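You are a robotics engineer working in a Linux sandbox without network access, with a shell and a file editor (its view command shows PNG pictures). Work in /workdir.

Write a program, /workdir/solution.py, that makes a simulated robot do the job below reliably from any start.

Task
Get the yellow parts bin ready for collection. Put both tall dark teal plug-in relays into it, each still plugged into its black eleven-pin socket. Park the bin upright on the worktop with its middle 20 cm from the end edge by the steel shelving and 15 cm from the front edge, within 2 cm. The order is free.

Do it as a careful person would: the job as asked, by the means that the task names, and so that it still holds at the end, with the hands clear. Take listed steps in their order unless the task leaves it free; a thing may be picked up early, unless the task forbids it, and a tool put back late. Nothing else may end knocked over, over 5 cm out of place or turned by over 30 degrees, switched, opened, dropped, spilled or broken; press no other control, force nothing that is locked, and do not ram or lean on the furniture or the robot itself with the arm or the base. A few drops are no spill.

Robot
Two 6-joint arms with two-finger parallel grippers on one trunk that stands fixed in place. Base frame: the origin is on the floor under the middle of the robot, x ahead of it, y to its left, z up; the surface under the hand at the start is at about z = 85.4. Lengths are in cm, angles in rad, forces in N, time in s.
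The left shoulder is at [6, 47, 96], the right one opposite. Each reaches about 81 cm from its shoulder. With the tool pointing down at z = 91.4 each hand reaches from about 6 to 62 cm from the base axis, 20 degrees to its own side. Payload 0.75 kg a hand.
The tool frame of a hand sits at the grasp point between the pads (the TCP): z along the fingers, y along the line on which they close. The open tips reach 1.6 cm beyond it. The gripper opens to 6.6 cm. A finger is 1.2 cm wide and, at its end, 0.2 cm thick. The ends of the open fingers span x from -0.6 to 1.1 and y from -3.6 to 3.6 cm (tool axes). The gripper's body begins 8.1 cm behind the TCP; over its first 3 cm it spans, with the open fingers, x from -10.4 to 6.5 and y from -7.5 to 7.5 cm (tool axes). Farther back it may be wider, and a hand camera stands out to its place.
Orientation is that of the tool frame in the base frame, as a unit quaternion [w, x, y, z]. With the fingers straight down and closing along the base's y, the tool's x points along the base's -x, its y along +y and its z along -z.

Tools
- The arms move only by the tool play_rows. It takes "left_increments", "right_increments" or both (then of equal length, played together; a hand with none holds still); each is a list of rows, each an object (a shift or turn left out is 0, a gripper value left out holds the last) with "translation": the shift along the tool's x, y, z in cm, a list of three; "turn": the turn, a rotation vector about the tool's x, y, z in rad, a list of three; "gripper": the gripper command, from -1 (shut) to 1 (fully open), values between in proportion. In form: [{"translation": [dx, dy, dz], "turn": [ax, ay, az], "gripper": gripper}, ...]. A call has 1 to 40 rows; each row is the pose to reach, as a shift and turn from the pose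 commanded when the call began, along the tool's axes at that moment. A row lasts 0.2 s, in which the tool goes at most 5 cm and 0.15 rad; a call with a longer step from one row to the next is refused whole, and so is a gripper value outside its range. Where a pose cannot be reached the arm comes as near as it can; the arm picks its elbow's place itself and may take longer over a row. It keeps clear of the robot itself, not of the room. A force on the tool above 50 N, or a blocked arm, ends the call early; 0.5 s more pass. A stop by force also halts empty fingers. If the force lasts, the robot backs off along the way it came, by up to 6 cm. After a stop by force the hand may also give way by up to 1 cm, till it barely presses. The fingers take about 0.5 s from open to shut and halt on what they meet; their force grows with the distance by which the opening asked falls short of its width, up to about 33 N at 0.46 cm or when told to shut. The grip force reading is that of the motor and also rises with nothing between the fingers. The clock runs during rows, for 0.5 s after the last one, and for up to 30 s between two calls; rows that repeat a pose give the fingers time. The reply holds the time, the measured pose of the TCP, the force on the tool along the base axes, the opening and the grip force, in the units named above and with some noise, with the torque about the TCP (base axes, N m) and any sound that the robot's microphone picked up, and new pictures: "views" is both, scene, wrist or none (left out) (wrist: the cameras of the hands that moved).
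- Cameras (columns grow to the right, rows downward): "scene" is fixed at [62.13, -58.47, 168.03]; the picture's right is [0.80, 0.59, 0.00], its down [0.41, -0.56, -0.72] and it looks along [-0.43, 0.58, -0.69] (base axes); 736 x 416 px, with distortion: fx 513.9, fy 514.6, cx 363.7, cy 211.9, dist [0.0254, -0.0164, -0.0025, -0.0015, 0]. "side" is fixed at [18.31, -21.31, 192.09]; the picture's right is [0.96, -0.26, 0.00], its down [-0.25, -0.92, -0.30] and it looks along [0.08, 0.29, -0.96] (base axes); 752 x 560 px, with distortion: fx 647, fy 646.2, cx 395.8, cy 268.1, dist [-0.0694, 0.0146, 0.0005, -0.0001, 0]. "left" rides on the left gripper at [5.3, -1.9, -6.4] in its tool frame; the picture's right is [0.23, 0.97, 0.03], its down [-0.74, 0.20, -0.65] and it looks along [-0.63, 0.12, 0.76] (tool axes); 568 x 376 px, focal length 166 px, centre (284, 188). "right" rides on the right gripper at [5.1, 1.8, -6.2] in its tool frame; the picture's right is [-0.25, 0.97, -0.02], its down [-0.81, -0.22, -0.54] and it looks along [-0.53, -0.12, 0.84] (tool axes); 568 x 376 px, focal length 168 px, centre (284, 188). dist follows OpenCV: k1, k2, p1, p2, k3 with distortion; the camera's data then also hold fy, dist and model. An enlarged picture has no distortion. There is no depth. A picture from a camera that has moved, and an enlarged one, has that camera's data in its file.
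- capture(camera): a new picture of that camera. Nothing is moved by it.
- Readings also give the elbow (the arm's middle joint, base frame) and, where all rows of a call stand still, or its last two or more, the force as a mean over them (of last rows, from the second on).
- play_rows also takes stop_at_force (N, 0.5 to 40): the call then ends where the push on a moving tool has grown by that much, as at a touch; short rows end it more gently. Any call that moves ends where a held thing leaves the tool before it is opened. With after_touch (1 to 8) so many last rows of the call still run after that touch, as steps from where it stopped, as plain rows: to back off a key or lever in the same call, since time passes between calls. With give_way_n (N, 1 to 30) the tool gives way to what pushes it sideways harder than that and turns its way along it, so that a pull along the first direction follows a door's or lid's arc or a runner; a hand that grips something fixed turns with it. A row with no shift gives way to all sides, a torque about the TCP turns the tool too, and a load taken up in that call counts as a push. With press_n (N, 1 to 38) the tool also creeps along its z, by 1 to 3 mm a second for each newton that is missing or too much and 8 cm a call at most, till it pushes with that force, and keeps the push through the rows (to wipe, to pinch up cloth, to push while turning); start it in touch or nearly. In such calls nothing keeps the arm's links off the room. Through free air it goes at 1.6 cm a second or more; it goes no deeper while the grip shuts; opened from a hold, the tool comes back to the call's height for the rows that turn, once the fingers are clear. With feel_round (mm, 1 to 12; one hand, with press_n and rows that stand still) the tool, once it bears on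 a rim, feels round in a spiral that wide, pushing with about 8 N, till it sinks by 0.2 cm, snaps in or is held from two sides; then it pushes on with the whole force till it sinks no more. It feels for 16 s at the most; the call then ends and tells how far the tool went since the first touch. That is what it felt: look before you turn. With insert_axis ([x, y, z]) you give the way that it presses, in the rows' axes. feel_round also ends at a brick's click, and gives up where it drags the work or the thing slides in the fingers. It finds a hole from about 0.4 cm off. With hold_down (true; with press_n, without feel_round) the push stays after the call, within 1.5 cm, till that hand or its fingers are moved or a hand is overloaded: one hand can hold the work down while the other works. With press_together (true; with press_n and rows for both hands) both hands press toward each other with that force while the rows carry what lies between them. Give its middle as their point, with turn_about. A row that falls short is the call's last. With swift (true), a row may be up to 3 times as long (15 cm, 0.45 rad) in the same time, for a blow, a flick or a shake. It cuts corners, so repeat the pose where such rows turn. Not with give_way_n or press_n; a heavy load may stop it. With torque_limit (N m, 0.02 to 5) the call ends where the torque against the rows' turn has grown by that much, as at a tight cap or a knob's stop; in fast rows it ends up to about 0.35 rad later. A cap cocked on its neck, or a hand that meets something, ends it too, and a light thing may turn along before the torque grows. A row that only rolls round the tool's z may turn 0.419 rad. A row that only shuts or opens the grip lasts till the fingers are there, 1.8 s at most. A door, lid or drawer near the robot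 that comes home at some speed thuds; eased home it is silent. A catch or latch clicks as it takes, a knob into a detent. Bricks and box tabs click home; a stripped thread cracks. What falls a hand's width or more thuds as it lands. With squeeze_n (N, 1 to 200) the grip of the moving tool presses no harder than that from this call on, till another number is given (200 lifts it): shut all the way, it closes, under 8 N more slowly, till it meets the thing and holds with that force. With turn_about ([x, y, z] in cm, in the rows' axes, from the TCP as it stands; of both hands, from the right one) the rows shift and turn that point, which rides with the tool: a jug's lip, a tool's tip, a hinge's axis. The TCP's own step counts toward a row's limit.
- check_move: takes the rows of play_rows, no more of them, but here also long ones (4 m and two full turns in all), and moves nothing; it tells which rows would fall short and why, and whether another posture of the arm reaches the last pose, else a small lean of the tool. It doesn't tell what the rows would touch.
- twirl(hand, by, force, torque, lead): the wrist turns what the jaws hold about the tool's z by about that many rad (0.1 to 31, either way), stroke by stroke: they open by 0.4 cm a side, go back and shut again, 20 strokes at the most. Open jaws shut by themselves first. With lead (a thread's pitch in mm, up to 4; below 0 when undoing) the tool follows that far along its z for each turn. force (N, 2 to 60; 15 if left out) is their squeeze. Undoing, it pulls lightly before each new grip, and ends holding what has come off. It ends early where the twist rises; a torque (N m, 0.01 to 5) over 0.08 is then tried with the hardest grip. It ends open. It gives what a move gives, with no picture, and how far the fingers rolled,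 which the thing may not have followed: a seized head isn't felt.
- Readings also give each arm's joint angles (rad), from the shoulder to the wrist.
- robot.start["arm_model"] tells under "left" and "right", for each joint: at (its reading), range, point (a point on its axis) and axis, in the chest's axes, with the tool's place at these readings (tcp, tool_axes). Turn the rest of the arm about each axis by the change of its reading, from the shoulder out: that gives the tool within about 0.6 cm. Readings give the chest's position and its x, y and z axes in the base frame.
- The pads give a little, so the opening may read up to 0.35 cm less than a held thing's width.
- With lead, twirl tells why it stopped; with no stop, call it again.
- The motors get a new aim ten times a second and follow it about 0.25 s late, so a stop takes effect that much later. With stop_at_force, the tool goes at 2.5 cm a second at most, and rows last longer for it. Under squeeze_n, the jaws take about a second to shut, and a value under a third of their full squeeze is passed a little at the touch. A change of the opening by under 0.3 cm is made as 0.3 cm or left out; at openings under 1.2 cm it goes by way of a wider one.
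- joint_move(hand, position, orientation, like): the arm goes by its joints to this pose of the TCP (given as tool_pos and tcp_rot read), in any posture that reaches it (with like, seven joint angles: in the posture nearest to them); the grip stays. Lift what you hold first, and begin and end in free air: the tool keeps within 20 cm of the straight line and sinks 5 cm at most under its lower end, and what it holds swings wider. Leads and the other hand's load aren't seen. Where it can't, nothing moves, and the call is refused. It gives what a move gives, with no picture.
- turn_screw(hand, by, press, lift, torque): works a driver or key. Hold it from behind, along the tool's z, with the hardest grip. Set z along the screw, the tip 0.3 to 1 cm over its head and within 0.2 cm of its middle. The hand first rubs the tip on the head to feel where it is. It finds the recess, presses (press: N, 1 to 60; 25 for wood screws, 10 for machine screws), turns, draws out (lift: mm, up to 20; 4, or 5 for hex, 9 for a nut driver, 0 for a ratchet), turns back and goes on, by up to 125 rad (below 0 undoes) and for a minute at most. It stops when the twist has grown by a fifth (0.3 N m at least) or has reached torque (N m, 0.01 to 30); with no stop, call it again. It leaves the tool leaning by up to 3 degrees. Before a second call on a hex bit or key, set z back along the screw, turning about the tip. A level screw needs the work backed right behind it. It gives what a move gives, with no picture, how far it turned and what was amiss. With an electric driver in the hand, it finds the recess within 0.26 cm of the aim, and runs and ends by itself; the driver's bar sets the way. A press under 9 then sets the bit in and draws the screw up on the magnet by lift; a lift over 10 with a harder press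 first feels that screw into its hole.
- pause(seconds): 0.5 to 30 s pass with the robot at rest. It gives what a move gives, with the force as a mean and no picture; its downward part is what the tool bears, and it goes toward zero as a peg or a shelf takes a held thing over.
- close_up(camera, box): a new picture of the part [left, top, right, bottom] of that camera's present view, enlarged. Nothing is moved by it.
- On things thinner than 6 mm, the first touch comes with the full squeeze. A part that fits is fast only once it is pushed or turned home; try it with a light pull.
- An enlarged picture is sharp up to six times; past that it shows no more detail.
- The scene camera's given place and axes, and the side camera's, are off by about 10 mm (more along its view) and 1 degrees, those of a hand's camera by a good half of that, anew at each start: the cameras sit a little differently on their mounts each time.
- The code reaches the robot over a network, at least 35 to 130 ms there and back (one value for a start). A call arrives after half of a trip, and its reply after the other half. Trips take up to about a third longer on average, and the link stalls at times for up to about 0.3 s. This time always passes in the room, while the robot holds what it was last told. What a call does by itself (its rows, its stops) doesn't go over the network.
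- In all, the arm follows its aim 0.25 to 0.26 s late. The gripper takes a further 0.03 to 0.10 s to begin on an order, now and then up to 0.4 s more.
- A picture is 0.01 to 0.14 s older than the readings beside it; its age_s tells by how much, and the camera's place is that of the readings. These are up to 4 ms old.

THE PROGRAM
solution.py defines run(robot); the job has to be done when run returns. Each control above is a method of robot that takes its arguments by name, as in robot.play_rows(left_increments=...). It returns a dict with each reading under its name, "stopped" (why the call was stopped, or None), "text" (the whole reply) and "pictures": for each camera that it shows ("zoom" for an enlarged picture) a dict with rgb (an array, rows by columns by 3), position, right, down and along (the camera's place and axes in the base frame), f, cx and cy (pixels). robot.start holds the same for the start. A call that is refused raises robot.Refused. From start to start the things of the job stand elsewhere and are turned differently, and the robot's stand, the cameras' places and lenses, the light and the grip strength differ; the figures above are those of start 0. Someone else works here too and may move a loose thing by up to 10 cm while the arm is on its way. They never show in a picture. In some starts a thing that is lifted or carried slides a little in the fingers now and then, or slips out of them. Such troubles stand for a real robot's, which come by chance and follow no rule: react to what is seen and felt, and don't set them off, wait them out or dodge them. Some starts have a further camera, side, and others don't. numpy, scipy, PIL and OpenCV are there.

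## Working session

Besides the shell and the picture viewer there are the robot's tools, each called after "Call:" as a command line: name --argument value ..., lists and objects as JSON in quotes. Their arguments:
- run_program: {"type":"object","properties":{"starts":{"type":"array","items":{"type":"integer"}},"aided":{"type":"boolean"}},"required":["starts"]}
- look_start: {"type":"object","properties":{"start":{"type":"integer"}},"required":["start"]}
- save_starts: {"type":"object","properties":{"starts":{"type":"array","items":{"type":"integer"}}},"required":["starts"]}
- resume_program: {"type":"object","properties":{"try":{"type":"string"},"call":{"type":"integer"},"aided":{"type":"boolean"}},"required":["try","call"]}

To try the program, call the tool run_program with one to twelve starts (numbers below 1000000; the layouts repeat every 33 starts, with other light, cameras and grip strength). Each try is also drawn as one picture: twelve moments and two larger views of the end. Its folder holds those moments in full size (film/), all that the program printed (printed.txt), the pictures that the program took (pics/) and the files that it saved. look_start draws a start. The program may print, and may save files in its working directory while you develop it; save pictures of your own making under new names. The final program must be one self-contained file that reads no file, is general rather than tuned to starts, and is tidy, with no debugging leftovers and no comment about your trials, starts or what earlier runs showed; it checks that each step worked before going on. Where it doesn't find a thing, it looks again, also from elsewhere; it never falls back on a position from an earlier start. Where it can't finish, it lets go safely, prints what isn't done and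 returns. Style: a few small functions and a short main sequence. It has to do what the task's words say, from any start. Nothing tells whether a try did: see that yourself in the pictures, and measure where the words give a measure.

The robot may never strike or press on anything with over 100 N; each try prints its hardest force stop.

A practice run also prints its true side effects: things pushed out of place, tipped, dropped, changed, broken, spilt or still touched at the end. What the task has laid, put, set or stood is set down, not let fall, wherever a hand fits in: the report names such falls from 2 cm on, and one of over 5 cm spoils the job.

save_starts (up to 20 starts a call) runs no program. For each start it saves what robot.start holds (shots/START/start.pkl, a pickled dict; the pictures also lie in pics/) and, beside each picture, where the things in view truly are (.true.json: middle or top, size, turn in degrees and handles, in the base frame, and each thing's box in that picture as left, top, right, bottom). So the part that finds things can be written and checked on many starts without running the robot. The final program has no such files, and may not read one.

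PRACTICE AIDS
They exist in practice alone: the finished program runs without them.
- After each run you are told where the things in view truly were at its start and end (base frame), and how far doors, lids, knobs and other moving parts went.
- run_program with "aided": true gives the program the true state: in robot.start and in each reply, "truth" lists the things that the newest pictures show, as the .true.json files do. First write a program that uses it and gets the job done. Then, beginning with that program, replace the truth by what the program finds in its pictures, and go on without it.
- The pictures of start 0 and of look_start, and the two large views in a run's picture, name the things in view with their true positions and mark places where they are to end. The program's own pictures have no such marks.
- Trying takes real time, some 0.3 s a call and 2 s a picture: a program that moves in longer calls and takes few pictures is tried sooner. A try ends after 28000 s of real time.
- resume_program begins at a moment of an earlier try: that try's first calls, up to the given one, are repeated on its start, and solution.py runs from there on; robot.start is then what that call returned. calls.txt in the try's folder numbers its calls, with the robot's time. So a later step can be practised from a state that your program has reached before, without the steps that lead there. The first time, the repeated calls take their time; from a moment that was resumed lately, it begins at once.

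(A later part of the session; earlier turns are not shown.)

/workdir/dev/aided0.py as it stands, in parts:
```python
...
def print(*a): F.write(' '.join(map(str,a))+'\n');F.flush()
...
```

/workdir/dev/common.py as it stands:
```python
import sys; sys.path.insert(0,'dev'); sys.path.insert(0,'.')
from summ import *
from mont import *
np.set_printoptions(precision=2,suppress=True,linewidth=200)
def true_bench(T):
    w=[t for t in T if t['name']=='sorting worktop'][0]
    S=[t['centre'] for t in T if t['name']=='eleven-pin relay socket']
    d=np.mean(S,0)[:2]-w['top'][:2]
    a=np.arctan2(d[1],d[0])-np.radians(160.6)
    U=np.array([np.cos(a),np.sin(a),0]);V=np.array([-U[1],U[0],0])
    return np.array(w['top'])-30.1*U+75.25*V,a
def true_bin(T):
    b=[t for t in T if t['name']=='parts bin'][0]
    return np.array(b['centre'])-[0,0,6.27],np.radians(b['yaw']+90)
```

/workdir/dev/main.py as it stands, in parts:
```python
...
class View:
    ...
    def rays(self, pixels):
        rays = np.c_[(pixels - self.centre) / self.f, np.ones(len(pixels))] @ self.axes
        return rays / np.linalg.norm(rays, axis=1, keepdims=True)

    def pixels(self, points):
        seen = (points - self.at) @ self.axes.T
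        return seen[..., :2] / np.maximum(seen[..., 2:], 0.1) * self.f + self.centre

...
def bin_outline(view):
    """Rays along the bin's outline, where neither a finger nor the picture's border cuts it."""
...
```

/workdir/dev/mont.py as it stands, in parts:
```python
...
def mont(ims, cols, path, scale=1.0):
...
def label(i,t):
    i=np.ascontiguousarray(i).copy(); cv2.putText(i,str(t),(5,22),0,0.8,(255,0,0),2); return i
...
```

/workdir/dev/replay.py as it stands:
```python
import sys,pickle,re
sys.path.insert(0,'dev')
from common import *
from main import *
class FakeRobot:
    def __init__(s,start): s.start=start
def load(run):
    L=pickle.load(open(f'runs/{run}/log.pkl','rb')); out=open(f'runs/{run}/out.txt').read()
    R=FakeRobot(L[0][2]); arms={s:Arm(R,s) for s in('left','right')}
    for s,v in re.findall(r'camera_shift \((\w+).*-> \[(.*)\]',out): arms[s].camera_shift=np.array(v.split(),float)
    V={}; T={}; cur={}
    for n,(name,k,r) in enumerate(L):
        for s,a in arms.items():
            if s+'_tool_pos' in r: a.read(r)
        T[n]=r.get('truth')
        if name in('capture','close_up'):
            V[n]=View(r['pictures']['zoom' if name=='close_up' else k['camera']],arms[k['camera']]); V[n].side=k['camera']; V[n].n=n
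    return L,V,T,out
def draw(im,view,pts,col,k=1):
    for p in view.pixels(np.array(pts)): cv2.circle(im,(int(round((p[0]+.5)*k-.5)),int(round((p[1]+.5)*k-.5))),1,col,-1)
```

Call:
run_program --starts '[3,4,5,6,8,9,11,12]' --aided true

```text
start 3: the program ran to its end; ended at 136 s after 93 calls; force stops 0; side effects: none; picture: runs/008_start3/film.png
truly, at the start (base frame, cm): eleven-pin relay socket middle [31.5, -18.7, 85.8], turned -95.0 degrees; parts bin middle [43.8, 10.9, 90.8], turned -95.0 degrees; eleven-pin relay socket middle [31.1, -22.8, 85.8], turned -95.0 degrees; sorting worktop top [53.0, -30.5, 84.6], turned -95.0 degrees; 0.1-30 s delay dial middle [35.7, -40.1, 97.1], turned to 0.0 degrees (shut -135.0, open 135.0); pneumatic timer middle [35.7, -40.1, 94.2], turned -90.0 degrees; timer release catch middle [33.6, -40.1, 93.7], turned to -0.0 degrees (shut 0.0, open 16.0); front carton flap middle [38.8, -54.1, 92.6], turned to 128.0 degrees (shut 0.0, open 128.0); 10-180 s delay dial middle [26.3, -39.9, 89.9], turned to -0.0 degrees (shut -135.0, open 135.0); label flap middle [32.1, -57.7, 90.7], turned to -0.0 degrees (shut 0.0, open 100.0); safety transformer middle [34.7, -50.3, 87.7], turned -96.0 degrees; control relay middle [35.5, -40.1, 88.3], turned -90.0 degrees; auxiliary contact block middle [26.4, -47.9, 86.5], turned -95.0 degrees; pneumatic timer middle [26.3, -39.9, 87.0], turned -108.0 degrees; auxiliary contact block middle [25.9, -53.2, 86.5], turned -96.0 degrees; back carton flap middle [47.3, -54.5, 92.5], turned to 150.0 degrees (shut 0.0, open 150.0)
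truly, at the end (base frame, cm): eleven-pin relay socket middle [38.2, -0.6, 86.5], turned 75.0 degrees; parts bin middle [42.2, 26.9, 90.8], turned -95.0 degrees; eleven-pin relay socket middle [34.4, -8.4, 86.4], turned 72.0 degrees; sorting worktop top [53.0, -30.5, 84.6], turned -95.0 degrees; eight-pin relay socket middle [31.5, -13.7, 85.8], turned -91.0 degrees; teal plug-in relay middle [35.4, -5.2, 86.4], turned 69.0 degrees; relay armature middle [39.9, -10.2, 85.6], slid to -0.0 (shut 0.0, open 0.2); relay armature middle [39.2, -13.5, 85.6], slid to -0.0 (shut 0.0, open 0.2); relay test button middle [36.5, -1.7, 86.8], slid to -0.0 (shut 0.0, open 0.2); miniature relay middle [41.4, -10.2, 85.6], turned -101.0 degrees; miniature relay middle [40.7, -13.4, 85.6], turned -95.0 degrees; relay armature middle [39.0, -17.1, 86.1], slid to -0.0 (shut 0.0, open 0.2); eight-pin relay middle [41.7, -17.4, 86.3], turned -95.0 degrees; relay armature middle [39.3, -20.9, 86.1], slid to -0.0 (shut 0.0, open 0.2); eleven-pin relay middle [42.0, -21.0, 86.3], turned -93.0 degrees; teal plug-in relay middle [39.0, 2.6, 86.4], turned 83.0 degrees
truly, parts that move: 0.1-30 s delay dial turns from -135 (shut) to 135 (open) degrees: 0 at the start, 0 to 0 on the way, 0 at the end; timer release catch turns from 0 (shut) to 16 (open) degrees: -0 at the start, -0 to -0 on the way, -0 at the end; front carton flap turns from 0 (shut) to 128 (open) degrees: 128 at the start, 128 to 128 on the way, 128 at the end; 10-180 s delay dial turns from -135 (shut) to 135 (open) degrees: -0 at the start, -0 to -0 on the way, -0 at the end; label flap turns from 0 (shut) to 100 (open) degrees: -0 at the start, -0 to -0 on the way, -0 at the end; back carton flap turns from 0 (shut) to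 150 (open) degrees: 150 at the start, 150 to 150 on the way, 150 at the end; relay test button slides from 0 (shut) to 2 (open) mm: -0 at the start, -0 to -0 on the way, -0 at the end; timer release catch turns from 0 (shut) to 16 (open) degrees: -0 at the start, -0 to -0 on the way, -0 at the end

start 4: the program crashed; ended at 113 s after 91 calls; force stops 0; side effects: none; picture: runs/008_start4/film.png
truly, at the start (base frame, cm): eleven-pin relay socket middle [30.3, -20.4, 87.1], turned -89.0 degrees; parts bin middle [52.7, 0.1, 92.2], turned -89.0 degrees; eleven-pin relay socket middle [30.3, -24.5, 87.1], turned -89.0 degrees; sorting worktop top [52.9, -29.8, 85.9], turned -89.0 degrees; relay test button middle [30.3, -20.9, 94.2], slid to -0.0 (shut 0.0, open 0.2); relay test button middle [30.3, -25.0, 94.2], slid to -0.0 (shut 0.0, open 0.2); teal plug-in relay middle [30.3, -20.4, 90.5], turned -89.0 degrees; teal plug-in relay middle [30.3, -24.5, 90.5], turned -89.0 degrees; eight-pin relay socket middle [29.7, -15.4, 87.1], turned -85.0 degrees; relay armature middle [37.6, -18.1, 87.4], slid to -0.0 (shut 0.0, open 0.2); miniature relay middle [38.8, -14.2, 87.0], turned -89.0 degrees; miniature relay middle [39.1, -11.0, 87.0], turned -95.0 degrees; eight-pin relay middle [40.2, -18.0, 87.6], turned -89.0 degrees; relay armature middle [38.3, -21.7, 87.4], slid to -0.0 (shut 0.0, open 0.2); eleven-pin relay middle [40.9, -21.6, 87.6], turned -87.0 degrees; relay armature middle [38.2, -25.5, 87.4], slid to -0.0 (shut 0.0, open 0.2)
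truly, at the end (base frame, cm): eleven-pin relay socket middle [30.3, -20.4, 87.1], turned -89.0 degrees; parts bin middle [52.7, 0.1, 92.2], turned -89.0 degrees; eleven-pin relay socket middle [30.3, -24.5, 87.1], turned -89.0 degrees; sorting worktop top [52.9, -29.8, 85.9], turned -89.0 degrees; relay test button middle [30.3, -25.0, 94.2], slid to -0.0 (shut 0.0, open 0.2); relay test button middle [30.3, -20.9, 94.2], slid to -0.0 (shut 0.0, open 0.2); teal plug-in relay middle [30.3, -24.5, 90.5], turned -89.0 degrees; 0.1-30 s delay dial middle [36.7, -41.3, 98.5], turned to 0.0 degrees (shut -135.0, open 135.0); teal plug-in relay middle [30.3, -20.4, 90.5], turned -89.0 degrees; timer release catch middle [34.6, -41.5, 95.0], turned to -0.0 degrees (shut 0.0, open 16.0); pneumatic timer middle [36.7, -41.3, 95.6], turned -84.0 degrees; overload relay middle [30.3, -31.8, 89.2], turned -88.0 degrees; 10-180 s delay dial middle [28.8, -41.9, 91.2], turned to -0.0 degrees (shut -135.0, open 135.0); overload relay middle [37.5, -30.9, 89.2], turned -86.0 degrees; pneumatic timer middle [28.8, -41.9, 88.4], turned -81.0 degrees; relay armature middle [38.2, -25.5, 87.4], slid to -0.0 (shut 0.0, open 0.2)
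truly, parts that move: relay test button slides from 0 (shut) to 2 (open) mm: -0 at the start, -0 to -0 on the way, -0 at the end; relay armature slides from 0 (shut) to 2 (open) mm: -0 at the start, -0 to -0 on the way, -0 at the end; 0.1-30 s delay dial turns from -135 (shut) to 135 (open) degrees: 0 at the start, 0 to 0 on the way, 0 at the end; timer release catch turns from 0 (shut) to 16 (open) degrees: -0 at the start, -0 to -0 on the way, -0 at the end; 10-180 s delay dial turns from -135 (shut) to 135 (open) degrees: -0 at the start, -0 to -0 on the way, -0 at the end; overload stop button slides from 0 (shut) to 2 (open) mm: -0 at the start, -0 to -0 on the way, -0 at the end; overload reset button slides from 0 (shut) to 2 (open) mm: -0 at the start, -0 to -0 on the way, -0 at the end
Traceback (most recent call last):
  File "solution.py", line 677, in run
    try: _run(_Robot(robot))
         ~~~~^^^^^^^^^^^^^^^
  File "solution.py", line 691, in _main
    worktop, box = park_bin(left, right, find_worktop(left), 1.6)
                   ~~~~~~~~^^^^^^^^^^^^^^^^^^^^^^^^^^^^^^^^^^^^^^
  File "solution.py", line 460, in park_bin
    worktop, box = survey(left, worktop)
                   ~~~~~~^^^^^^^^^^^^^^^
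  File "solution.py", line 652, in g
    t = _tm.process_time(); r = f(*a, **k)
                                ~^^^^^^^^^
  File "solution.py", line 403, in survey
    raise NotDone("the bin or the worktop's edges could not be measured")
<run_path>.NotDone: the bin or the worktop's edges could not be measured

start 5: the program ran to its end; ended at 121 s after 83 calls; force stops 0; side effects: none; picture: runs/008_start5/film.png
truly, at the start (base frame, cm): eleven-pin relay socket middle [33.2, -20.0, 86.3], turned -94.0 degrees; parts bin middle [55.4, -0.6, 91.4], turned -94.0 degrees; eleven-pin relay socket middle [32.8, -24.1, 86.3], turned -94.0 degrees; sorting worktop top [54.9, -31.5, 85.1], turned -94.0 degrees; relay test button middle [33.2, -20.5, 93.4], slid to -0.0 (shut 0.0, open 0.2); relay test button middle [32.8, -24.6, 93.4], slid to -0.0 (shut 0.0, open 0.2); teal plug-in relay middle [33.2, -20.0, 89.7], turned -94.0 degrees; teal plug-in relay middle [32.8, -24.1, 89.7], turned -94.0 degrees; overload stop button middle [32.5, -29.8, 91.7], slid to -0.0 (shut 0.0, open 0.2); overload stop button middle [39.7, -29.6, 91.7], slid to -0.0 (shut 0.0, open 0.2); 0.1-30 s delay dial middle [37.7, -41.4, 97.7], turned to 0.0 degrees (shut -135.0, open 135.0); eight-pin relay socket middle [33.1, -15.0, 86.3], turned -90.0 degrees; overload relay middle [32.2, -31.4, 88.4], turned -93.0 degrees; relay armature middle [40.7, -18.4, 86.6], slid to -0.0 (shut 0.0, open 0.2); overload stop button middle [46.9, -29.6, 91.7], slid to -0.0 (shut 0.0, open 0.2); relay armature middle [41.1, -22.1, 86.6], slid to -0.0 (shut 0.0, open 0.2)
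truly, at the end (base frame, cm): eleven-pin relay socket middle [39.3, -7.3, 86.3], turned -94.0 degrees; parts bin middle [42.8, 26.0, 91.4], turned -92.0 degrees; eleven-pin relay socket middle [32.8, -24.2, 86.3], turned -94.0 degrees; sorting worktop top [54.9, -31.5, 85.1], turned -94.0 degrees; relay test button middle [39.2, -7.9, 93.3], slid to -0.0 (shut 0.0, open 0.2); teal plug-in relay middle [39.3, -7.4, 89.7], turned -92.0 degrees; relay armature middle [41.5, -11.4, 86.2], slid to -0.0 (shut 0.0, open 0.2); miniature relay middle [42.9, -11.4, 86.2], turned -100.0 degrees; relay armature middle [40.9, -14.7, 86.2], slid to -0.0 (shut 0.0, open 0.2); miniature relay middle [42.3, -14.6, 86.2], turned -94.0 degrees; eight-pin relay socket middle [33.1, -15.0, 86.3], turned -90.0 degrees; relay armature middle [40.7, -18.4, 86.6], slid to -0.0 (shut 0.0, open 0.2); eight-pin relay middle [43.3, -18.6, 86.8], turned -94.0 degrees; circuit-board relay middle [49.3, -15.8, 86.5], turned -94.0 degrees; circuit-board relay middle [50.6, -16.1, 86.5], turned -93.0 degrees; relay armature middle [41.1, -22.1, 86.6], slid to -0.0 (shut 0.0, open 0.2)
truly, parts that move: relay test button slides from 0 (shut) to 2 (open) mm: -0 at the start, -0 to -0 on the way, -0 at the end; overload stop button slides from 0 (shut) to 2 (open) mm: -0 at the start, -0 to -0 on the way, -0 at the end; 0.1-30 s delay dial turns from -135 (shut) to 135 (open) degrees: 0 at the start, 0 to 0 on the way, 0 at the end; relay armature slides from 0 (shut) to 2 (open) mm: -0 at the start, -0 to -0 on the way, -0 at the end; timer release catch turns from 0 (shut) to 16 (open) degrees: -0 at the start, -0 to -0 on the way, -0 at the end; 10-180 s delay dial turns from -135 (shut) to 135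 (open) degrees: -0 at the start, -0 to -0 on the way, -0 at the end; overload reset button slides from 0 (shut) to 2 (open) mm: -0 at the start, -0 to -0 on the way, -0 at the end

start 6: the program ran to its end; ended at 137 s after 92 calls; force stops 0; side effects: none; picture: runs/008_start6/film.png
truly, at the start (base frame, cm): eleven-pin relay socket middle [33.4, -23.8, 85.3], turned -95.0 degrees; parts bin middle [42.2, 8.2, 90.3], turned -95.0 degrees; eleven-pin relay socket middle [32.9, -27.9, 85.3], turned -95.0 degrees; sorting worktop top [54.9, -35.6, 84.1], turned -95.0 degrees; relay test button middle [33.3, -24.3, 92.3], slid to -0.0 (shut 0.0, open 0.2); relay test button middle [32.9, -28.4, 92.3], slid to -0.0 (shut 0.0, open 0.2); teal plug-in relay middle [33.4, -23.8, 88.6], turned -95.0 degrees; eight-pin relay socket middle [33.3, -18.8, 85.3], turned -91.0 degrees; teal plug-in relay middle [32.9, -27.9, 88.6], turned -95.0 degrees; miniature relay middle [43.2, -15.3, 85.1], turned -101.0 degrees; relay armature middle [40.9, -22.2, 85.6], slid to -0.0 (shut 0.0, open 0.2); miniature relay middle [42.5, -18.5, 85.1], turned -95.0 degrees; eight-pin relay middle [43.5, -22.5, 85.8], turned -95.0 degrees; relay armature middle [41.2, -26.0, 85.6], slid to -0.0 (shut 0.0, open 0.2); eleven-pin relay middle [43.8, -26.1, 85.8], turned -93.0 degrees; overload relay middle [32.1, -35.1, 87.4], turned -94.0 degrees
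truly, at the end (base frame, cm): eleven-pin relay socket middle [36.7, -3.9, 85.3], turned -91.0 degrees; parts bin middle [43.4, 22.3, 90.3], turned -96.0 degrees; eleven-pin relay socket middle [34.6, -17.0, 85.9], turned 85.0 degrees; sorting worktop top [54.9, -35.6, 84.1], turned -95.0 degrees; teal plug-in relay middle [35.2, -13.7, 85.9], turned -11.0 degrees; relay test button middle [35.9, -10.1, 86.4], slid to -0.0 (shut 0.0, open 0.2); relay test button middle [36.8, -4.4, 92.3], slid to -0.0 (shut 0.0, open 0.2); teal plug-in relay middle [36.7, -3.9, 88.6], turned -91.0 degrees; relay armature middle [41.7, -15.3, 85.1], slid to -0.0 (shut 0.0, open 0.2); eight-pin relay socket middle [31.1, -21.8, 85.3], turned -113.0 degrees; relay armature middle [41.1, -18.6, 85.1], slid to -0.0 (shut 0.0, open 0.2); miniature relay middle [43.2, -15.3, 85.1], turned -101.0 degrees; miniature relay middle [42.5, -18.5, 85.1], turned -95.0 degrees; relay armature middle [40.9, -22.2, 85.6], slid to -0.0 (shut 0.0, open 0.2); eight-pin relay middle [43.5, -22.5, 85.8], turned -95.0 degrees; relay armature middle [41.2, -26.0, 85.6], slid to -0.0 (shut 0.0, open 0.2)
truly, parts that move: relay test button slides from 0 (shut) to 2 (open) mm: -0 at the start, -0 to -0 on the way, -0 at the end; relay armature slides from 0 (shut) to 2 (open) mm: -0 at the start, -0 to -0 on the way, -0 at the end; 0.1-30 s delay dial turns from -135 (shut) to 135 (open) degrees: 0 at the start, 0 to 0 on the way, 0 at the end; timer release catch turns from 0 (shut) to 16 (open) degrees: -0 at the start, -0 to -0 on the way, -0 at the end; 10-180 s delay dial turns from -135 (shut) to 135 (open) degrees: -0 at the start, -0 to -0 on the way, -0 at the end; overload stop button slides from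 0 (shut) to 2 (open) mm: -0 at the start, -0 to -0 on the way, -0 at the end; overload reset button slides from 0 (shut) to 2 (open) mm: -0 at the start, -0 to -0 on the way, -0 at the end

start 8: the program ran to its end; ended at 146 s after 97 calls; force stops 0; side effects: none; picture: runs/008_start8/film.png
truly, at the start (base frame, cm): eleven-pin relay socket middle [29.4, -28.6, 86.9], turned -92.0 degrees; parts bin middle [42.1, 0.5, 92.0], turned -92.0 degrees; eleven-pin relay socket middle [29.1, -32.7, 86.9], turned -92.0 degrees; sorting worktop top [51.4, -39.4, 85.7], turned -92.0 degrees; relay test button middle [29.3, -29.1, 94.0], slid to -0.0 (shut 0.0, open 0.2); relay test button middle [29.1, -33.2, 94.0], slid to -0.0 (shut 0.0, open 0.2); teal plug-in relay middle [29.4, -28.6, 90.3], turned -92.0 degrees; teal plug-in relay middle [29.1, -32.7, 90.3], turned -92.0 degrees; eight-pin relay socket middle [29.0, -23.6, 86.9], turned -88.0 degrees; relay armature middle [36.8, -26.7, 87.2], slid to -0.0 (shut 0.0, open 0.2); miniature relay middle [38.8, -19.7, 86.8], turned -98.0 degrees; miniature relay middle [38.3, -22.9, 86.8], turned -92.0 degrees; eight-pin relay middle [39.4, -26.8, 87.4], turned -92.0 degrees; relay armature middle [37.3, -30.4, 87.2], slid to -0.0 (shut 0.0, open 0.2); eleven-pin relay middle [39.9, -30.4, 87.4], turned -90.0 degrees; relay armature middle [37.0, -34.1, 87.2], slid to -0.0 (shut 0.0, open 0.2)
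truly, at the end (base frame, cm): eleven-pin relay socket middle [32.8, -5.1, 87.6], turned 89.0 degrees; parts bin middle [38.0, 17.0, 92.0], turned -90.0 degrees; eleven-pin relay socket middle [32.2, -19.5, 87.6], turned 69.0 degrees; sorting worktop top [51.4, -39.4, 85.7], turned -92.0 degrees; teal plug-in relay middle [33.3, -16.3, 87.5], turned 123.0 degrees; eight-pin relay socket middle [28.6, -24.4, 86.9], turned -90.0 degrees; relay test button middle [34.5, -12.8, 88.0], slid to -0.0 (shut 0.0, open 0.2); relay armature middle [37.3, -19.7, 86.8], slid to -0.0 (shut 0.0, open 0.2); relay armature middle [36.8, -23.1, 86.8], slid to -0.0 (shut 0.0, open 0.2); relay test button middle [32.7, -12.2, 86.9], slid to -0.0 (shut 0.0, open 0.2); miniature relay middle [38.8, -19.7, 86.8], turned -98.0 degrees; miniature relay middle [38.3, -22.9, 86.8], turned -92.0 degrees; relay armature middle [36.8, -26.7, 87.2], slid to -0.0 (shut 0.0, open 0.2); eight-pin relay middle [39.4, -26.8, 87.4], turned -92.0 degrees; teal plug-in relay middle [32.7, -8.5, 87.5], turned 93.0 degrees; relay armature middle [37.3, -30.4, 87.2], slid to -0.0 (shut 0.0, open 0.2)
truly, parts that move: relay test button slides from 0 (shut) to 2 (open) mm: -0 at the start, -0 to -0 on the way, -0 at the end; relay armature slides from 0 (shut) to 2 (open) mm: -0 at the start, -0 to -0 on the way, -0 at the end; 0.1-30 s delay dial turns from -135 (shut) to 135 (open) degrees: 0 at the start, 0 to 0 on the way, 0 at the end; overload stop button slides from 0 (shut) to 2 (open) mm: -0 at the start, -0 to -0 on the way, -0 at the end; overload reset button slides from 0 (shut) to 2 (open) mm: -0 at the start, -0 to -0 on the way, -0 at the end; right screw box flap turns from 0 (shut) to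 112 (open) degrees: 112 at the start, 112 to 112 on the way, 112 at the end

start 9: the program crashed; ended at 190 s after 158 calls; force stops 0; side effects: none; picture: runs/008_start9/film.png
truly, at the start (base frame, cm): eleven-pin relay socket middle [37.6, -17.4, 85.9], turned -84.0 degrees; parts bin middle [45.8, 13.8, 91.0], turned -84.0 degrees; eleven-pin relay socket middle [37.9, -21.5, 85.9], turned -84.0 degrees; sorting worktop top [61.0, -24.9, 84.7], turned -84.0 degrees; relay test button middle [37.6, -17.9, 93.0], slid to -0.0 (shut 0.0, open 0.2); relay test button middle [38.0, -22.0, 93.0], slid to -0.0 (shut 0.0, open 0.2); teal plug-in relay middle [37.6, -17.4, 89.3], turned -84.0 degrees; teal plug-in relay middle [37.9, -21.5, 89.3], turned -84.0 degrees; eight-pin relay socket middle [36.5, -12.5, 85.9], turned -80.0 degrees; relay armature middle [44.7, -14.5, 86.3], slid to -0.0 (shut 0.0, open 0.2); overload relay middle [38.6, -28.8, 88.0], turned -83.0 degrees; miniature relay middle [45.6, -10.5, 85.8], turned -84.0 degrees; eight-pin relay middle [47.3, -14.2, 86.5], turned -84.0 degrees; miniature relay middle [45.6, -7.3, 85.8], turned -90.0 degrees; relay armature middle [45.7, -18.1, 86.3], slid to -0.0 (shut 0.0, open 0.2); eleven-pin relay middle [48.3, -17.7, 86.5], turned -82.0 degrees
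truly, at the end (base frame, cm): eleven-pin relay socket middle [37.6, -17.4, 85.9], turned -84.0 degrees; parts bin middle [38.7, 9.4, 91.0], turned -84.0 degrees; eleven-pin relay socket middle [37.9, -21.5, 85.9], turned -84.0 degrees; relay test button middle [38.0, -22.0, 93.0], slid to -0.0 (shut 0.0, open 0.2); relay test button middle [37.6, -17.9, 93.0], slid to -0.0 (shut 0.0, open 0.2); 10-180 s delay dial middle [36.4, -36.9, 90.1], turned to -0.0 degrees (shut -135.0, open 135.0); teal plug-in relay middle [37.9, -21.5, 89.3], turned -84.0 degrees; 0.1-30 s delay dial middle [45.8, -37.7, 97.3], turned to 0.0 degrees (shut -135.0, open 135.0); overload relay middle [38.6, -28.8, 88.0], turned -83.0 degrees; timer release catch middle [43.7, -38.1, 93.9], turned to -0.0 degrees (shut 0.0, open 16.0); teal plug-in relay middle [37.6, -17.4, 89.3], turned -84.0 degrees; pneumatic timer middle [45.8, -37.7, 94.4], turned -79.0 degrees; timer release catch middle [34.5, -36.2, 86.6], turned to -0.0 degrees (shut 0.0, open 16.0); pneumatic timer middle [36.4, -36.9, 87.2], turned -110.0 degrees; overload relay middle [45.7, -27.3, 88.0], turned -81.0 degrees; eight-pin relay socket middle [36.5, -12.5, 85.9], turned -80.0 degrees
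truly, parts that move: relay test button slides from 0 (shut) to 2 (open) mm: -0 at the start, -0 to -0 on the way, -0 at the end; relay armature slides from 0 (shut) to 2 (open) mm: -0 at the start, -0 to -0 on the way, -0 at the end; 10-180 s delay dial turns from -135 (shut) to 135 (open) degrees: -0 at the start, -0 to -0 on the way, -0 at the end; 0.1-30 s delay dial turns from -135 (shut) to 135 (open) degrees: 0 at the start, 0 to 0 on the way, 0 at the end; timer release catch turns from 0 (shut) to 16 (open) degrees: -0 at the start, -0 to -0 on the way, -0 at the end; timer release catch turns from 0 (shut) to 16 (open) degrees: -0 at the start, -0 to -0 on the way, -0 at the end
Traceback (most recent call last):
  File "solution.py", line 677, in run
    try: _run(_Robot(robot))
         ~~~~^^^^^^^^^^^^^^^
  File "solution.py", line 691, in _main
    worktop, box = park_bin(left, right, find_worktop(left), 1.6)
                   ~~~~~~~~^^^^^^^^^^^^^^^^^^^^^^^^^^^^^^^^^^^^^^
  File "solution.py", line 476, in park_bin
    raise NotDone("the bin is not at its place")
<run_path>.NotDone: the bin is not at its place

start 11: the program crashed; ended at 171 s after 128 calls; force stops 0; side effects: none; picture: runs/008_start11/film.png
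truly, at the start (base frame, cm): eleven-pin relay socket middle [31.1, -18.3, 86.4], turned -94.0 degrees; parts bin middle [42.1, 1.0, 91.4], turned -93.0 degrees; eleven-pin relay socket middle [30.7, -22.5, 86.4], turned -94.0 degrees; sorting worktop top [52.9, -29.6, 85.2], turned -93.0 degrees; relay test button middle [31.0, -18.8, 93.4], slid to -0.0 (shut 0.0, open 0.2); relay test button middle [30.7, -23.0, 93.4], slid to -0.0 (shut 0.0, open 0.2); teal plug-in relay middle [31.1, -18.3, 89.7], turned -94.0 degrees; teal plug-in relay middle [30.7, -22.5, 89.7], turned -94.0 degrees; eight-pin relay socket middle [30.9, -13.3, 86.4], turned -90.0 degrees; relay armature middle [38.5, -16.6, 86.7], slid to -0.0 (shut 0.0, open 0.2); miniature relay middle [40.1, -12.9, 86.2], turned -93.0 degrees; eight-pin relay middle [41.2, -16.8, 86.9], turned -93.0 degrees; miniature relay middle [40.7, -9.7, 86.2], turned -99.0 degrees; relay armature middle [38.9, -20.3, 86.7], slid to -0.0 (shut 0.0, open 0.2); eleven-pin relay middle [41.6, -20.4, 86.9], turned -91.0 degrees; overload relay middle [30.1, -29.8, 88.5], turned -93.0 degrees
truly, at the end (base frame, cm): eleven-pin relay socket middle [31.1, -18.3, 86.4], turned -94.0 degrees; parts bin middle [42.1, 1.0, 91.4], turned -93.0 degrees; eleven-pin relay socket middle [30.7, -22.5, 86.4], turned -94.0 degrees; sorting worktop top [52.9, -29.6, 85.2], turned -93.0 degrees; relay test button middle [30.7, -23.0, 93.4], slid to -0.0 (shut 0.0, open 0.2); 0.1-30 s delay dial middle [35.8, -39.7, 97.7], turned to 0.0 degrees (shut -135.0, open 135.0); relay test button middle [31.0, -18.8, 93.4], slid to -0.0 (shut 0.0, open 0.2); timer release catch middle [33.7, -39.8, 94.3], turned to -0.0 degrees (shut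 0.0, open 16.0); pneumatic timer middle [35.8, -39.7, 94.9], turned -88.0 degrees; teal plug-in relay middle [30.7, -22.5, 89.7], turned -94.0 degrees; overload stop button middle [37.7, -27.8, 91.8], slid to -0.0 (shut 0.0, open 0.2); 10-180 s delay dial middle [27.6, -38.9, 90.5], turned to -0.0 degrees (shut -135.0, open 135.0); overload relay middle [30.1, -29.8, 88.5], turned -93.0 degrees; teal plug-in relay middle [31.1, -18.3, 89.7], turned -94.0 degrees; overload relay middle [37.4, -29.4, 88.5], turned -90.0 degrees; pneumatic timer middle [27.6, -38.9, 87.6], turned -98.0 degrees
truly, parts that move: relay test button slides from 0 (shut) to 2 (open) mm: -0 at the start, -0 to -0 on the way, -0 at the end; relay armature slides from 0 (shut) to 2 (open) mm: -0 at the start, -0 to -0 on the way, -0 at the end; 0.1-30 s delay dial turns from -135 (shut) to 135 (open) degrees: 0 at the start, 0 to 0 on the way, 0 at the end; timer release catch turns from 0 (shut) to 16 (open) degrees: -0 at the start, -0 to -0 on the way, -0 at the end; 10-180 s delay dial turns from -135 (shut) to 135 (open) degrees: -0 at the start, -0 to -0 on the way, -0 at the end; timer release catch turns from 0 (shut) to 16 (open) degrees: -0 at the start, -0 to -0 on the way, -0 at the end; overload stop button slides from 0 (shut) to 2 (open) mm: -0 at the start, -0 to -0 on the way, -0 at the end; overload reset button slides from 0 (shut) to 2 (open) mm: -0 at the start, -0 to -0 on the way, -0 at the end
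Traceback (most recent call last):
  File "solution.py", line 677, in run
    try: _run(_Robot(robot))
         ~~~~^^^^^^^^^^^^^^^
  File "solution.py", line 691, in _main
    worktop, box = park_bin(left, right, find_worktop(left), 1.6)
                   ~~~~~~~~^^^^^^^^^^^^^^^^^^^^^^^^^^^^^^^^^^^^^^
  File "solution.py", line 476, in park_bin
    raise NotDone("the bin is not at its place")
<run_path>.NotDone: the bin is not at its place

start 12: the program ran to its end; ended at 158 s after 98 calls; force stops 0; side effects: none; picture: runs/008_start12/film.png
truly, at the start (base frame, cm): eleven-pin relay socket middle [32.2, -23.1, 86.7], turned -87.0 degrees; parts bin middle [48.3, 0.1, 91.8], turned -87.0 degrees; eleven-pin relay socket middle [32.4, -27.3, 86.7], turned -87.0 degrees; sorting worktop top [55.2, -31.8, 85.5], turned -87.0 degrees; relay test button middle [32.2, -23.6, 93.8], slid to -0.0 (shut 0.0, open 0.2); relay test button middle [32.4, -27.8, 93.8], slid to -0.0 (shut 0.0, open 0.2); teal plug-in relay middle [32.2, -23.1, 90.1], turned -87.0 degrees; teal plug-in relay middle [32.4, -27.3, 90.1], turned -87.0 degrees; eight-pin relay socket middle [31.4, -18.2, 86.7], turned -83.0 degrees; relay armature middle [39.4, -20.6, 87.1], slid to -0.0 (shut 0.0, open 0.2); miniature relay middle [40.8, -13.4, 86.6], turned -93.0 degrees; miniature relay middle [40.6, -16.7, 86.6], turned -87.0 degrees; eight-pin relay middle [42.1, -20.4, 87.3], turned -87.0 degrees; relay armature middle [40.3, -24.2, 87.1], slid to -0.0 (shut 0.0, open 0.2); eleven-pin relay middle [42.9, -24.0, 87.3], turned -85.0 degrees; overload relay middle [32.6, -34.6, 88.8], turned -86.0 degrees
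truly, at the end (base frame, cm): eleven-pin relay socket middle [35.4, 0.8, 86.7], turned -67.0 degrees; parts bin middle [37.0, 24.2, 91.8], turned -82.0 degrees; eleven-pin relay socket middle [32.4, -27.3, 86.7], turned -87.0 degrees; sorting worktop top [55.2, -31.8, 85.5], turned -87.0 degrees; relay test button middle [35.7, 0.3, 93.8], slid to -0.0 (shut 0.0, open 0.2); teal plug-in relay middle [35.4, 0.8, 90.1], turned -67.0 degrees; miniature relay middle [40.8, -13.4, 86.6], turned -93.0 degrees; miniature relay middle [40.6, -16.7, 86.6], turned -87.0 degrees; eight-pin relay socket middle [31.4, -18.2, 86.7], turned -83.0 degrees; circuit-board relay middle [47.7, -17.0, 86.9], turned -87.0 degrees; relay armature middle [39.4, -20.6, 87.1], slid to -0.0 (shut 0.0, open 0.2); eight-pin relay middle [42.1, -20.4, 87.3], turned -87.0 degrees; circuit-board relay middle [49.0, -17.1, 86.9], turned -86.0 degrees; circuit-board relay middle [51.9, -17.6, 86.9], turned -87.0 degrees; circuit-board relay middle [53.4, -17.5, 86.9], turned -87.0 degrees; relay armature middle [40.3, -24.2, 87.1], slid to -0.0 (shut 0.0, open 0.2)
truly, parts that move: relay test button slides from 0 (shut) to 2 (open) mm: -0 at the start, -0 to -0 on the way, -0 at the end; relay armature slides from 0 (shut) to 2 (open) mm: -0 at the start, -0 to -0 on the way, -0 at the end; 0.1-30 s delay dial turns from -135 (shut) to 135 (open) degrees: 0 at the start, 0 to 0 on the way, 0 at the end; timer release catch turns from 0 (shut) to 16 (open) degrees: -0 at the start, -0 to -0 on the way, -0 at the end; 10-180 s delay dial turns from -135 (shut) to 135 (open) degrees: -0 at the start, -0 to -0 on the way, -0 at the end; overload stop button slides from 0 (shut) to 2 (open) mm: -0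 at the start, -0 to -0 on the way, -0 at the end; overload reset button slides from 0 (shut) to 2 (open) mm: -0 at the start, -0 to -0 on the way, -0 at the end
```

```bash
cd /workdir && for s in 4 9 11; do echo == $s; grep -v "gap 6\.[56][0-9]* 0\.[0-9] Fz [-0-9.]*$" runs/008_start$s/out.txt | cut -c1-170 | head -22; done
```

```text
== 4
      T ('elev', [30.3, -20.4, 87.1], -89.0, 0) ('part', [52.7, 0.1, 92.2], -89.0, 0) ('elev', [30.3, -24.5, 87.1], -89.0, 0)
* camera_shift (left, (V0, V5, V7)) -> [-0.04  0.06 -0.02] cpu0.0
* camera_shift (right, (V0, V9, V11)) -> [-0.2  -0.11  0.61] cpu0.0
* fit_shapes .. -> ((<22.1 46.9 84.6 -0d>, <55.2 -1.6 84.6 -2d>), 0.60) cpu0.9
* survey (left, <22.6 44.8 85.2 -1d>) -> (<22.1 46.9 84.6 -0d>, <55.2 -1.6 84.6 -2d>) cpu1.2
* fit_shapes .. -> ((<65.6 -1.2 86.1 -2d>), 0.46) cpu0.2
* pinch_bin (left, <55.2 -1.6 84.6 -2d>) -> None cpu0.3
* fit_shapes .. -> ((<22.0 23.1 115.3 -3d>, <32.2 14.4 115.3 -73d>), 0.93) cpu0.9
* survey (left, <22.1 46.9 84.6 -0d>) -> (<22.0 23.1 115.3 -3d>, <32.2 14.4 115.3 -73d>) cpu1.3
   30 43.0 l [24.44, 14.59, 128.87] gap 6.6 0.0 Fz -17.8 left hand out of reach, approached as far as the arm can: row 9 (row 9: joi
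* fit_shapes .. -> ((<27.5 9.7 120.5 -79d>), 1.00) cpu0.1
* pinch_bin (left, <32.2 14.4 115.3 -73d>) -> None cpu0.2
   33 45.8 l [20.51, 21.88, 131.61] gap 6.6 0.2 Fz 20.8 left hand out of reach, approached as far as the arm can: row 5 (row 5: joi
   34 46.6 l [20.48, 21.92, 131.53] gap 6.6 0.1 Fz -0.6 left hand out of reach, approached as far as the arm can: row 1 (row 1: joi
   36 47.6 l [20.44, 21.83, 131.53] gap 6.6 0.1 Fz 6.2 left hand out of reach, approached as far as the arm can: row 2 (row 2: joi
   38 48.6 l [20.4, 21.85, 131.75] gap 6.6 0.1 Fz -19.0 left hand out of reach, approached as far as the arm can: row 2 (row 2: joi
* fit_shapes .. -> ((<14.3 25.8 133.9 155d>, <3.9 23.0 133.9 -24d>), 1.00) cpu0.4
* survey (left, <22.0 23.1 115.3 -3d>) -> (<14.3 25.8 133.9 155d>, <3.9 23.0 133.9 -24d>) cpu0.8
* pinch_bin (right, <3.9 23.0 133.9 -24d>) -> None cpu0.0
   42 55.3 r [25.8, -28.41, 124.2] gap 6.6 0.1 Fz -17.0 right hand out of reach, approached as far as the arm can: row 8 (row 8: jo
   44 60.2 l [23.03, 30.06, 124.03] gap 6.6 0.2 Fz -16.9 left hand out of reach, approached as far as the arm can: row 12 (row 12: j
   46 61.2 l [23.03, 30.1, 124.06] gap 6.6 0.0 Fz -6.5 left hand out of reach, approached as far as the arm can: row 2 (row 2: joi
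== 9
      T ('elev', [37.6, -17.4, 85.9], -84.0, 0) ('part', [45.8, 13.8, 91.0], -84.0, 0) ('elev', [37.9, -21.5, 85.9], -84.0, 0)
* camera_shift (left, (V0, V3, V5)) -> [-0.48  0.1   0.71] cpu0.0
* camera_shift (right, (V0, V7, V9)) -> [ 0.44  0.19 -0.84] cpu0.0
* fit_shapes .. -> ((<22.0 45.6 84.4 7d>, <45.8 12.6 84.4 7d>), 0.62) cpu0.8
* survey (left, <24.1 43.4 85.2 5d>) -> (<22.0 45.6 84.4 7d>, <45.8 12.6 84.4 7d>) cpu1.1
* fit_shapes .. -> ((<45.7 12.8 84.5 5d>), 1.00) cpu0.0
      T ('part', [40.3, 10.4, 91.0], -84.0, 0)
      T ('part', [39.8, 10.0, 91.0], -84.0, 0)
* fit_shapes .. -> ((<39.1 10.6 84.6 2d>), 1.00) cpu0.1
      T ('part', [38.7, 9.4, 91.0], -84.0, 0)
* fit_shapes .. -> ((<38.7 9.0 84.4 4d>), 1.00) cpu0.1
* fit_shapes .. -> ((<22.8 6.0 87.5 15d>), 1.00) cpu0.1
* fit_shapes .. -> ((<38.7 7.6 86.5 5d>), 0.99) cpu0.1
* fit_shapes .. -> ((<38.3 7.6 86.0 5d>), 1.00) cpu0.0
* fit_shapes .. -> ((<20.0 6.8 89.0 -5d>), 1.00) cpu0.1
* pinch_bin (left, <45.8 12.6 84.4 7d>) -> None cpu1.4
* fit_shapes .. -> ((<23.0 46.1 84.5 5d>, <38.2 7.7 84.5 5d>), 0.58) cpu0.8
* survey (left, <22.0 45.6 84.4 7d>) -> (<23.0 46.1 84.5 5d>, <38.2 7.7 84.5 5d>) cpu1.1
* fit_shapes .. -> ((<38.3 8.2 84.5 5d>), 1.00) cpu0.0
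* fit_shapes .. -> ((<20.1 6.9 87.5 -2d>), 1.00) cpu0.1
* fit_shapes .. -> ((<39.5 6.7 87.0 6d>), 1.00) cpu0.0
* fit_shapes .. -> ((<37.8 8.1 86.6 5d>), 0.97) cpu0.1
== 11
      T ('elev', [31.1, -18.3, 86.4], -94.0, 0) ('part', [42.1, 1.0, 91.4], -93.0, 0) ('elev', [30.7, -22.5, 86.4], -94.0, 0)
* camera_shift (left, (V0, V5, V7)) -> [-0.8  -0.11  0.42] cpu0.0
* camera_shift (right, (V0, V9, V11)) -> [0.21 0.14 0.58] cpu0.0
* fit_shapes .. -> ((<26.2 48.2 84.6 0d>, <44.9 2.2 84.6 0d>), 0.72) cpu0.7
* survey (left, <26.1 48.5 85.2 -3d>) -> (<26.2 48.2 84.6 0d>, <44.9 2.2 84.6 0d>) cpu1.0
* fit_shapes .. -> ((<30.7 -3.6 89.9 29d>), 1.00) cpu0.2
* fit_shapes .. -> ((<42.0 -0.2 88.1 -5d>), 0.85) cpu0.1
* fit_shapes .. -> ((<19.8 5.5 93.4 -18d>), 1.00) cpu0.1
* fit_shapes .. -> ((<37.2 -2.6 93.2 -93d>), 0.75) cpu0.1
* fit_shapes .. -> ((<34.4 10.6 93.0 -90d>), 0.83) cpu0.2
* fit_shapes .. -> ((<49.9 5.2 92.6 -7d>), 0.56) cpu0.2
* fit_shapes .. -> ((<23.6 8.9 97.9 61d>), 1.00) cpu0.1
* pinch_bin (left, <44.9 2.2 84.6 0d>) -> None cpu1.8
* fit_shapes .. -> ((<26.6 49.6 83.7 -2d>, <43.1 2.0 83.7 -2d>), 0.64) cpu0.6
* survey (left, <26.2 48.2 84.6 0d>) -> (<26.6 49.6 83.7 -2d>, <43.1 2.0 83.7 -2d>) cpu0.9
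* fit_shapes .. -> ((<48.7 4.5 84.2 -4d>), 0.56) cpu0.2
* fit_shapes .. -> ((<44.1 4.1 83.6 -9d>), 1.00) cpu0.1
* fit_shapes .. -> ((<23.1 10.3 89.2 -25d>), 1.00) cpu0.2
* fit_shapes .. -> ((<41.6 2.9 89.2 -8d>), 0.83) cpu0.1
* fit_shapes .. -> ((<22.7 3.1 94.5 2d>), 1.00) cpu0.2
* fit_shapes .. -> ((<36.7 -4.7 94.2 -92d>), 0.82) cpu0.2
* fit_shapes .. -> ((<34.3 10.9 93.8 -90d>), 0.75) cpu0.2
```

```bash
cd /workdir && cat > dev/t8.py <<'EOF'
from replay import *
ims=[]
for run,idx in (('008_start4',(4,5,6)),('008_start9',(8,9,10)),('008_start11',(5,6,7))):
    L,V,T,out=load(run); ns=sorted(V)
    for i in idx:
        v=V[ns[i]]; im=v.rgb.astype(np.uint8).copy()
        draw(im,v,v.at+bin_outline(v)*20,(255,0,0)); ims.append(label(im,'%s %d %s'%(run[9:],v.n,v.hand)))
mont(ims,3,'m.png',0.85)
EOF
python3 dev/t8.py
```

```text
(no output)
```

View /workdir/m.png

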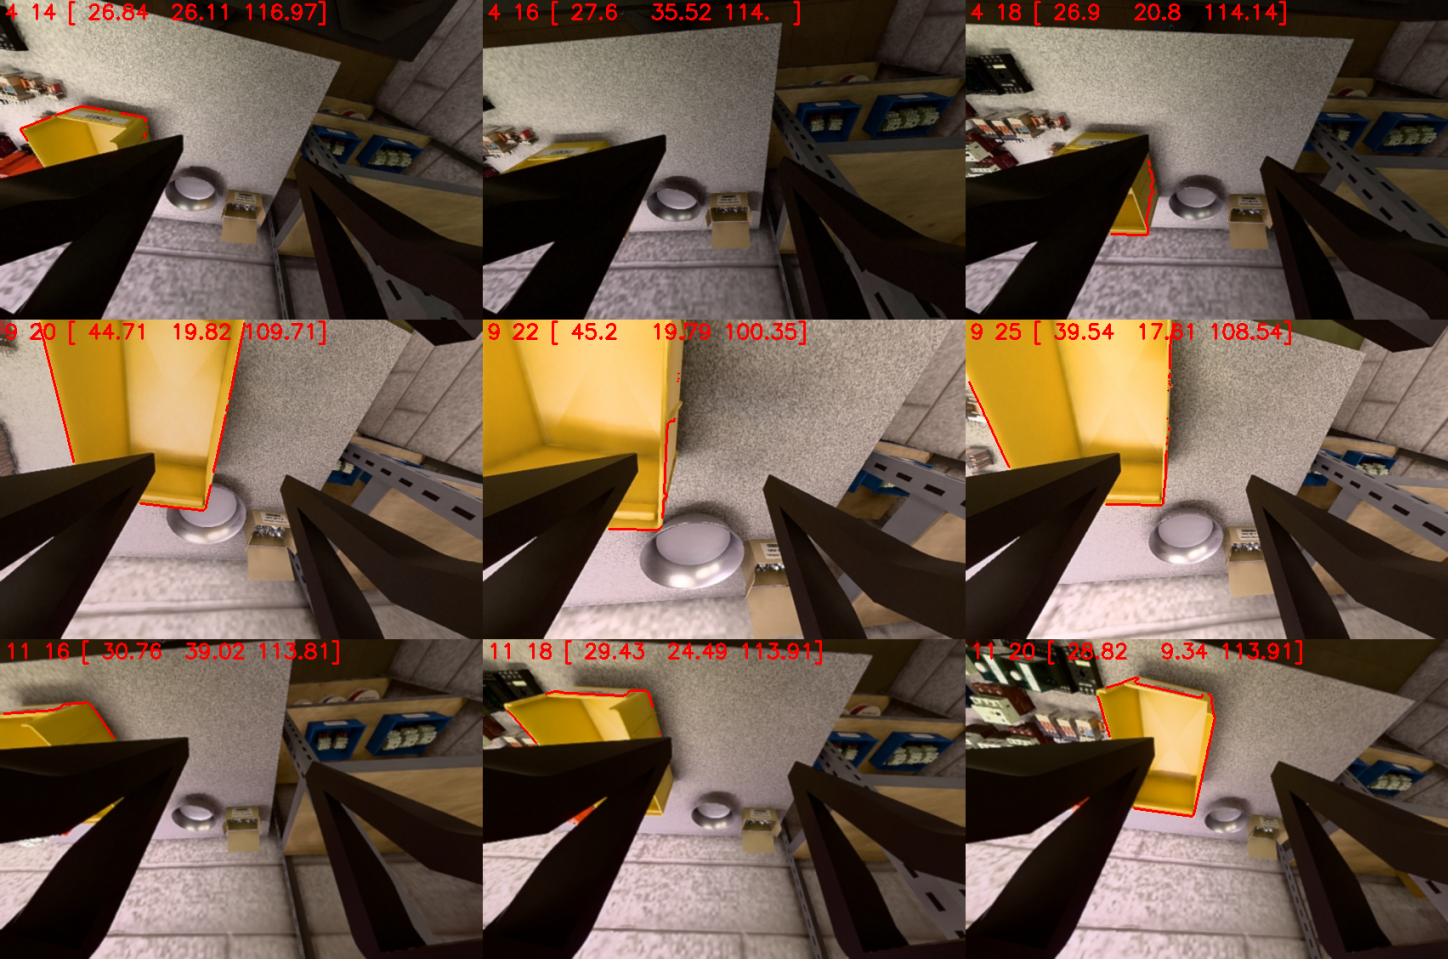

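```bash
cd /workdir && sed -i 's/V\[n\].side=k\[.camera.\];/V[n].side=k["camera"]; V[n].turn=arms[k["camera"]].turn;/' dev/replay.py && cat > dev/t9.py <<'EOF'
from replay import *
ims=[]
def fmask(v):
    m=np.zeros(v.rgb.shape[:2],np.uint8)
    F=np.array([[x,y,z] for xs,ys,z in (((-0.9,1.2),(3.1,3.8),1.8),((-2.6,2.4),(3.0,6.2),-4.5),((-4,0),(3,7.5),-7)) for x in xs for y in ys])
    for s in(-1,1):
        p=v.pixels(v.hand+v.turn.apply(F*[1,s,1]))
        cv2.fillConvexPoly(m,cv2.convexHull(p.astype(np.int32)),1)
    return m>0
for run in ('007_start1','007_start2','008_start3','008_start4','008_start5','008_start6','008_start8','008_start9','008_start11','008_start12'):
    L,V,T,out=load(run)
    for side in('left','right'):
        v=[v for v in V.values() if v.side==side][0]; im=np.clip(255*(v.rgb/255)**0.6,0,255).astype(np.uint8)
        m=fmask(v); im[m&~ndimage.binary_erosion(m,iterations=2)]=(255,0,0); ims.append(im)
        e=v.turn.inv().apply(v.at-v.hand); top=v.turn.inv().apply(v.rays(np.array([[v.centre[0],0]])))[0]
        print(run,side,e,round(v.f),'top %.0f'%np.degrees(np.arctan2(top[0],top[2])))
mont(ims,5,'m.png',0.55)
EOF
python3 dev/t9.py
```

```text
007_start1 left [ 5.8  -1.39 -7.38] 165 top 8
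007_start1 right [ 5.48  1.78 -6.22] 190 top 7
007_start2 left [ 4.77 -0.51 -6.61] 160 top 11
007_start2 right [ 3.   -0.42 -5.3 ] 162 top 10
008_start3 left [ 5.8  -1.3  -6.55] 195 top 10
008_start3 right [ 6.2   1.29 -7.2 ] 158 top 11
008_start4 left [ 5.35 -0.85 -6.21] 195 top 9
008_start4 right [ 4.51  1.67 -6.  ] 187 top 13
008_start5 left [ 4.46 -2.09 -5.71] 175 top 9
008_start5 right [ 5.63  1.39 -6.96] 170 top 7
008_start6 left [ 5.32 -1.33 -6.65] 181 top 14
008_start6 right [ 4.64  2.22 -6.53] 185 top 7
008_start8 left [ 3.76 -0.64 -4.72] 178 top 11
008_start8 right [ 5.2   1.18 -6.15] 189 top 8
008_start9 left [ 4.57 -0.57 -5.58] 194 top 12
008_start9 right [ 5.19  1.26 -6.9 ] 167 top 13
008_start11 left [ 3.76 -1.23 -5.74] 177 top 6
008_start11 right [ 4.58  1.52 -5.53] 183 top 8
008_start12 left [ 5.26 -0.36 -6.59] 189 top 5
008_start12 right [ 3.98  1.15 -6.55] 164 top 16
```

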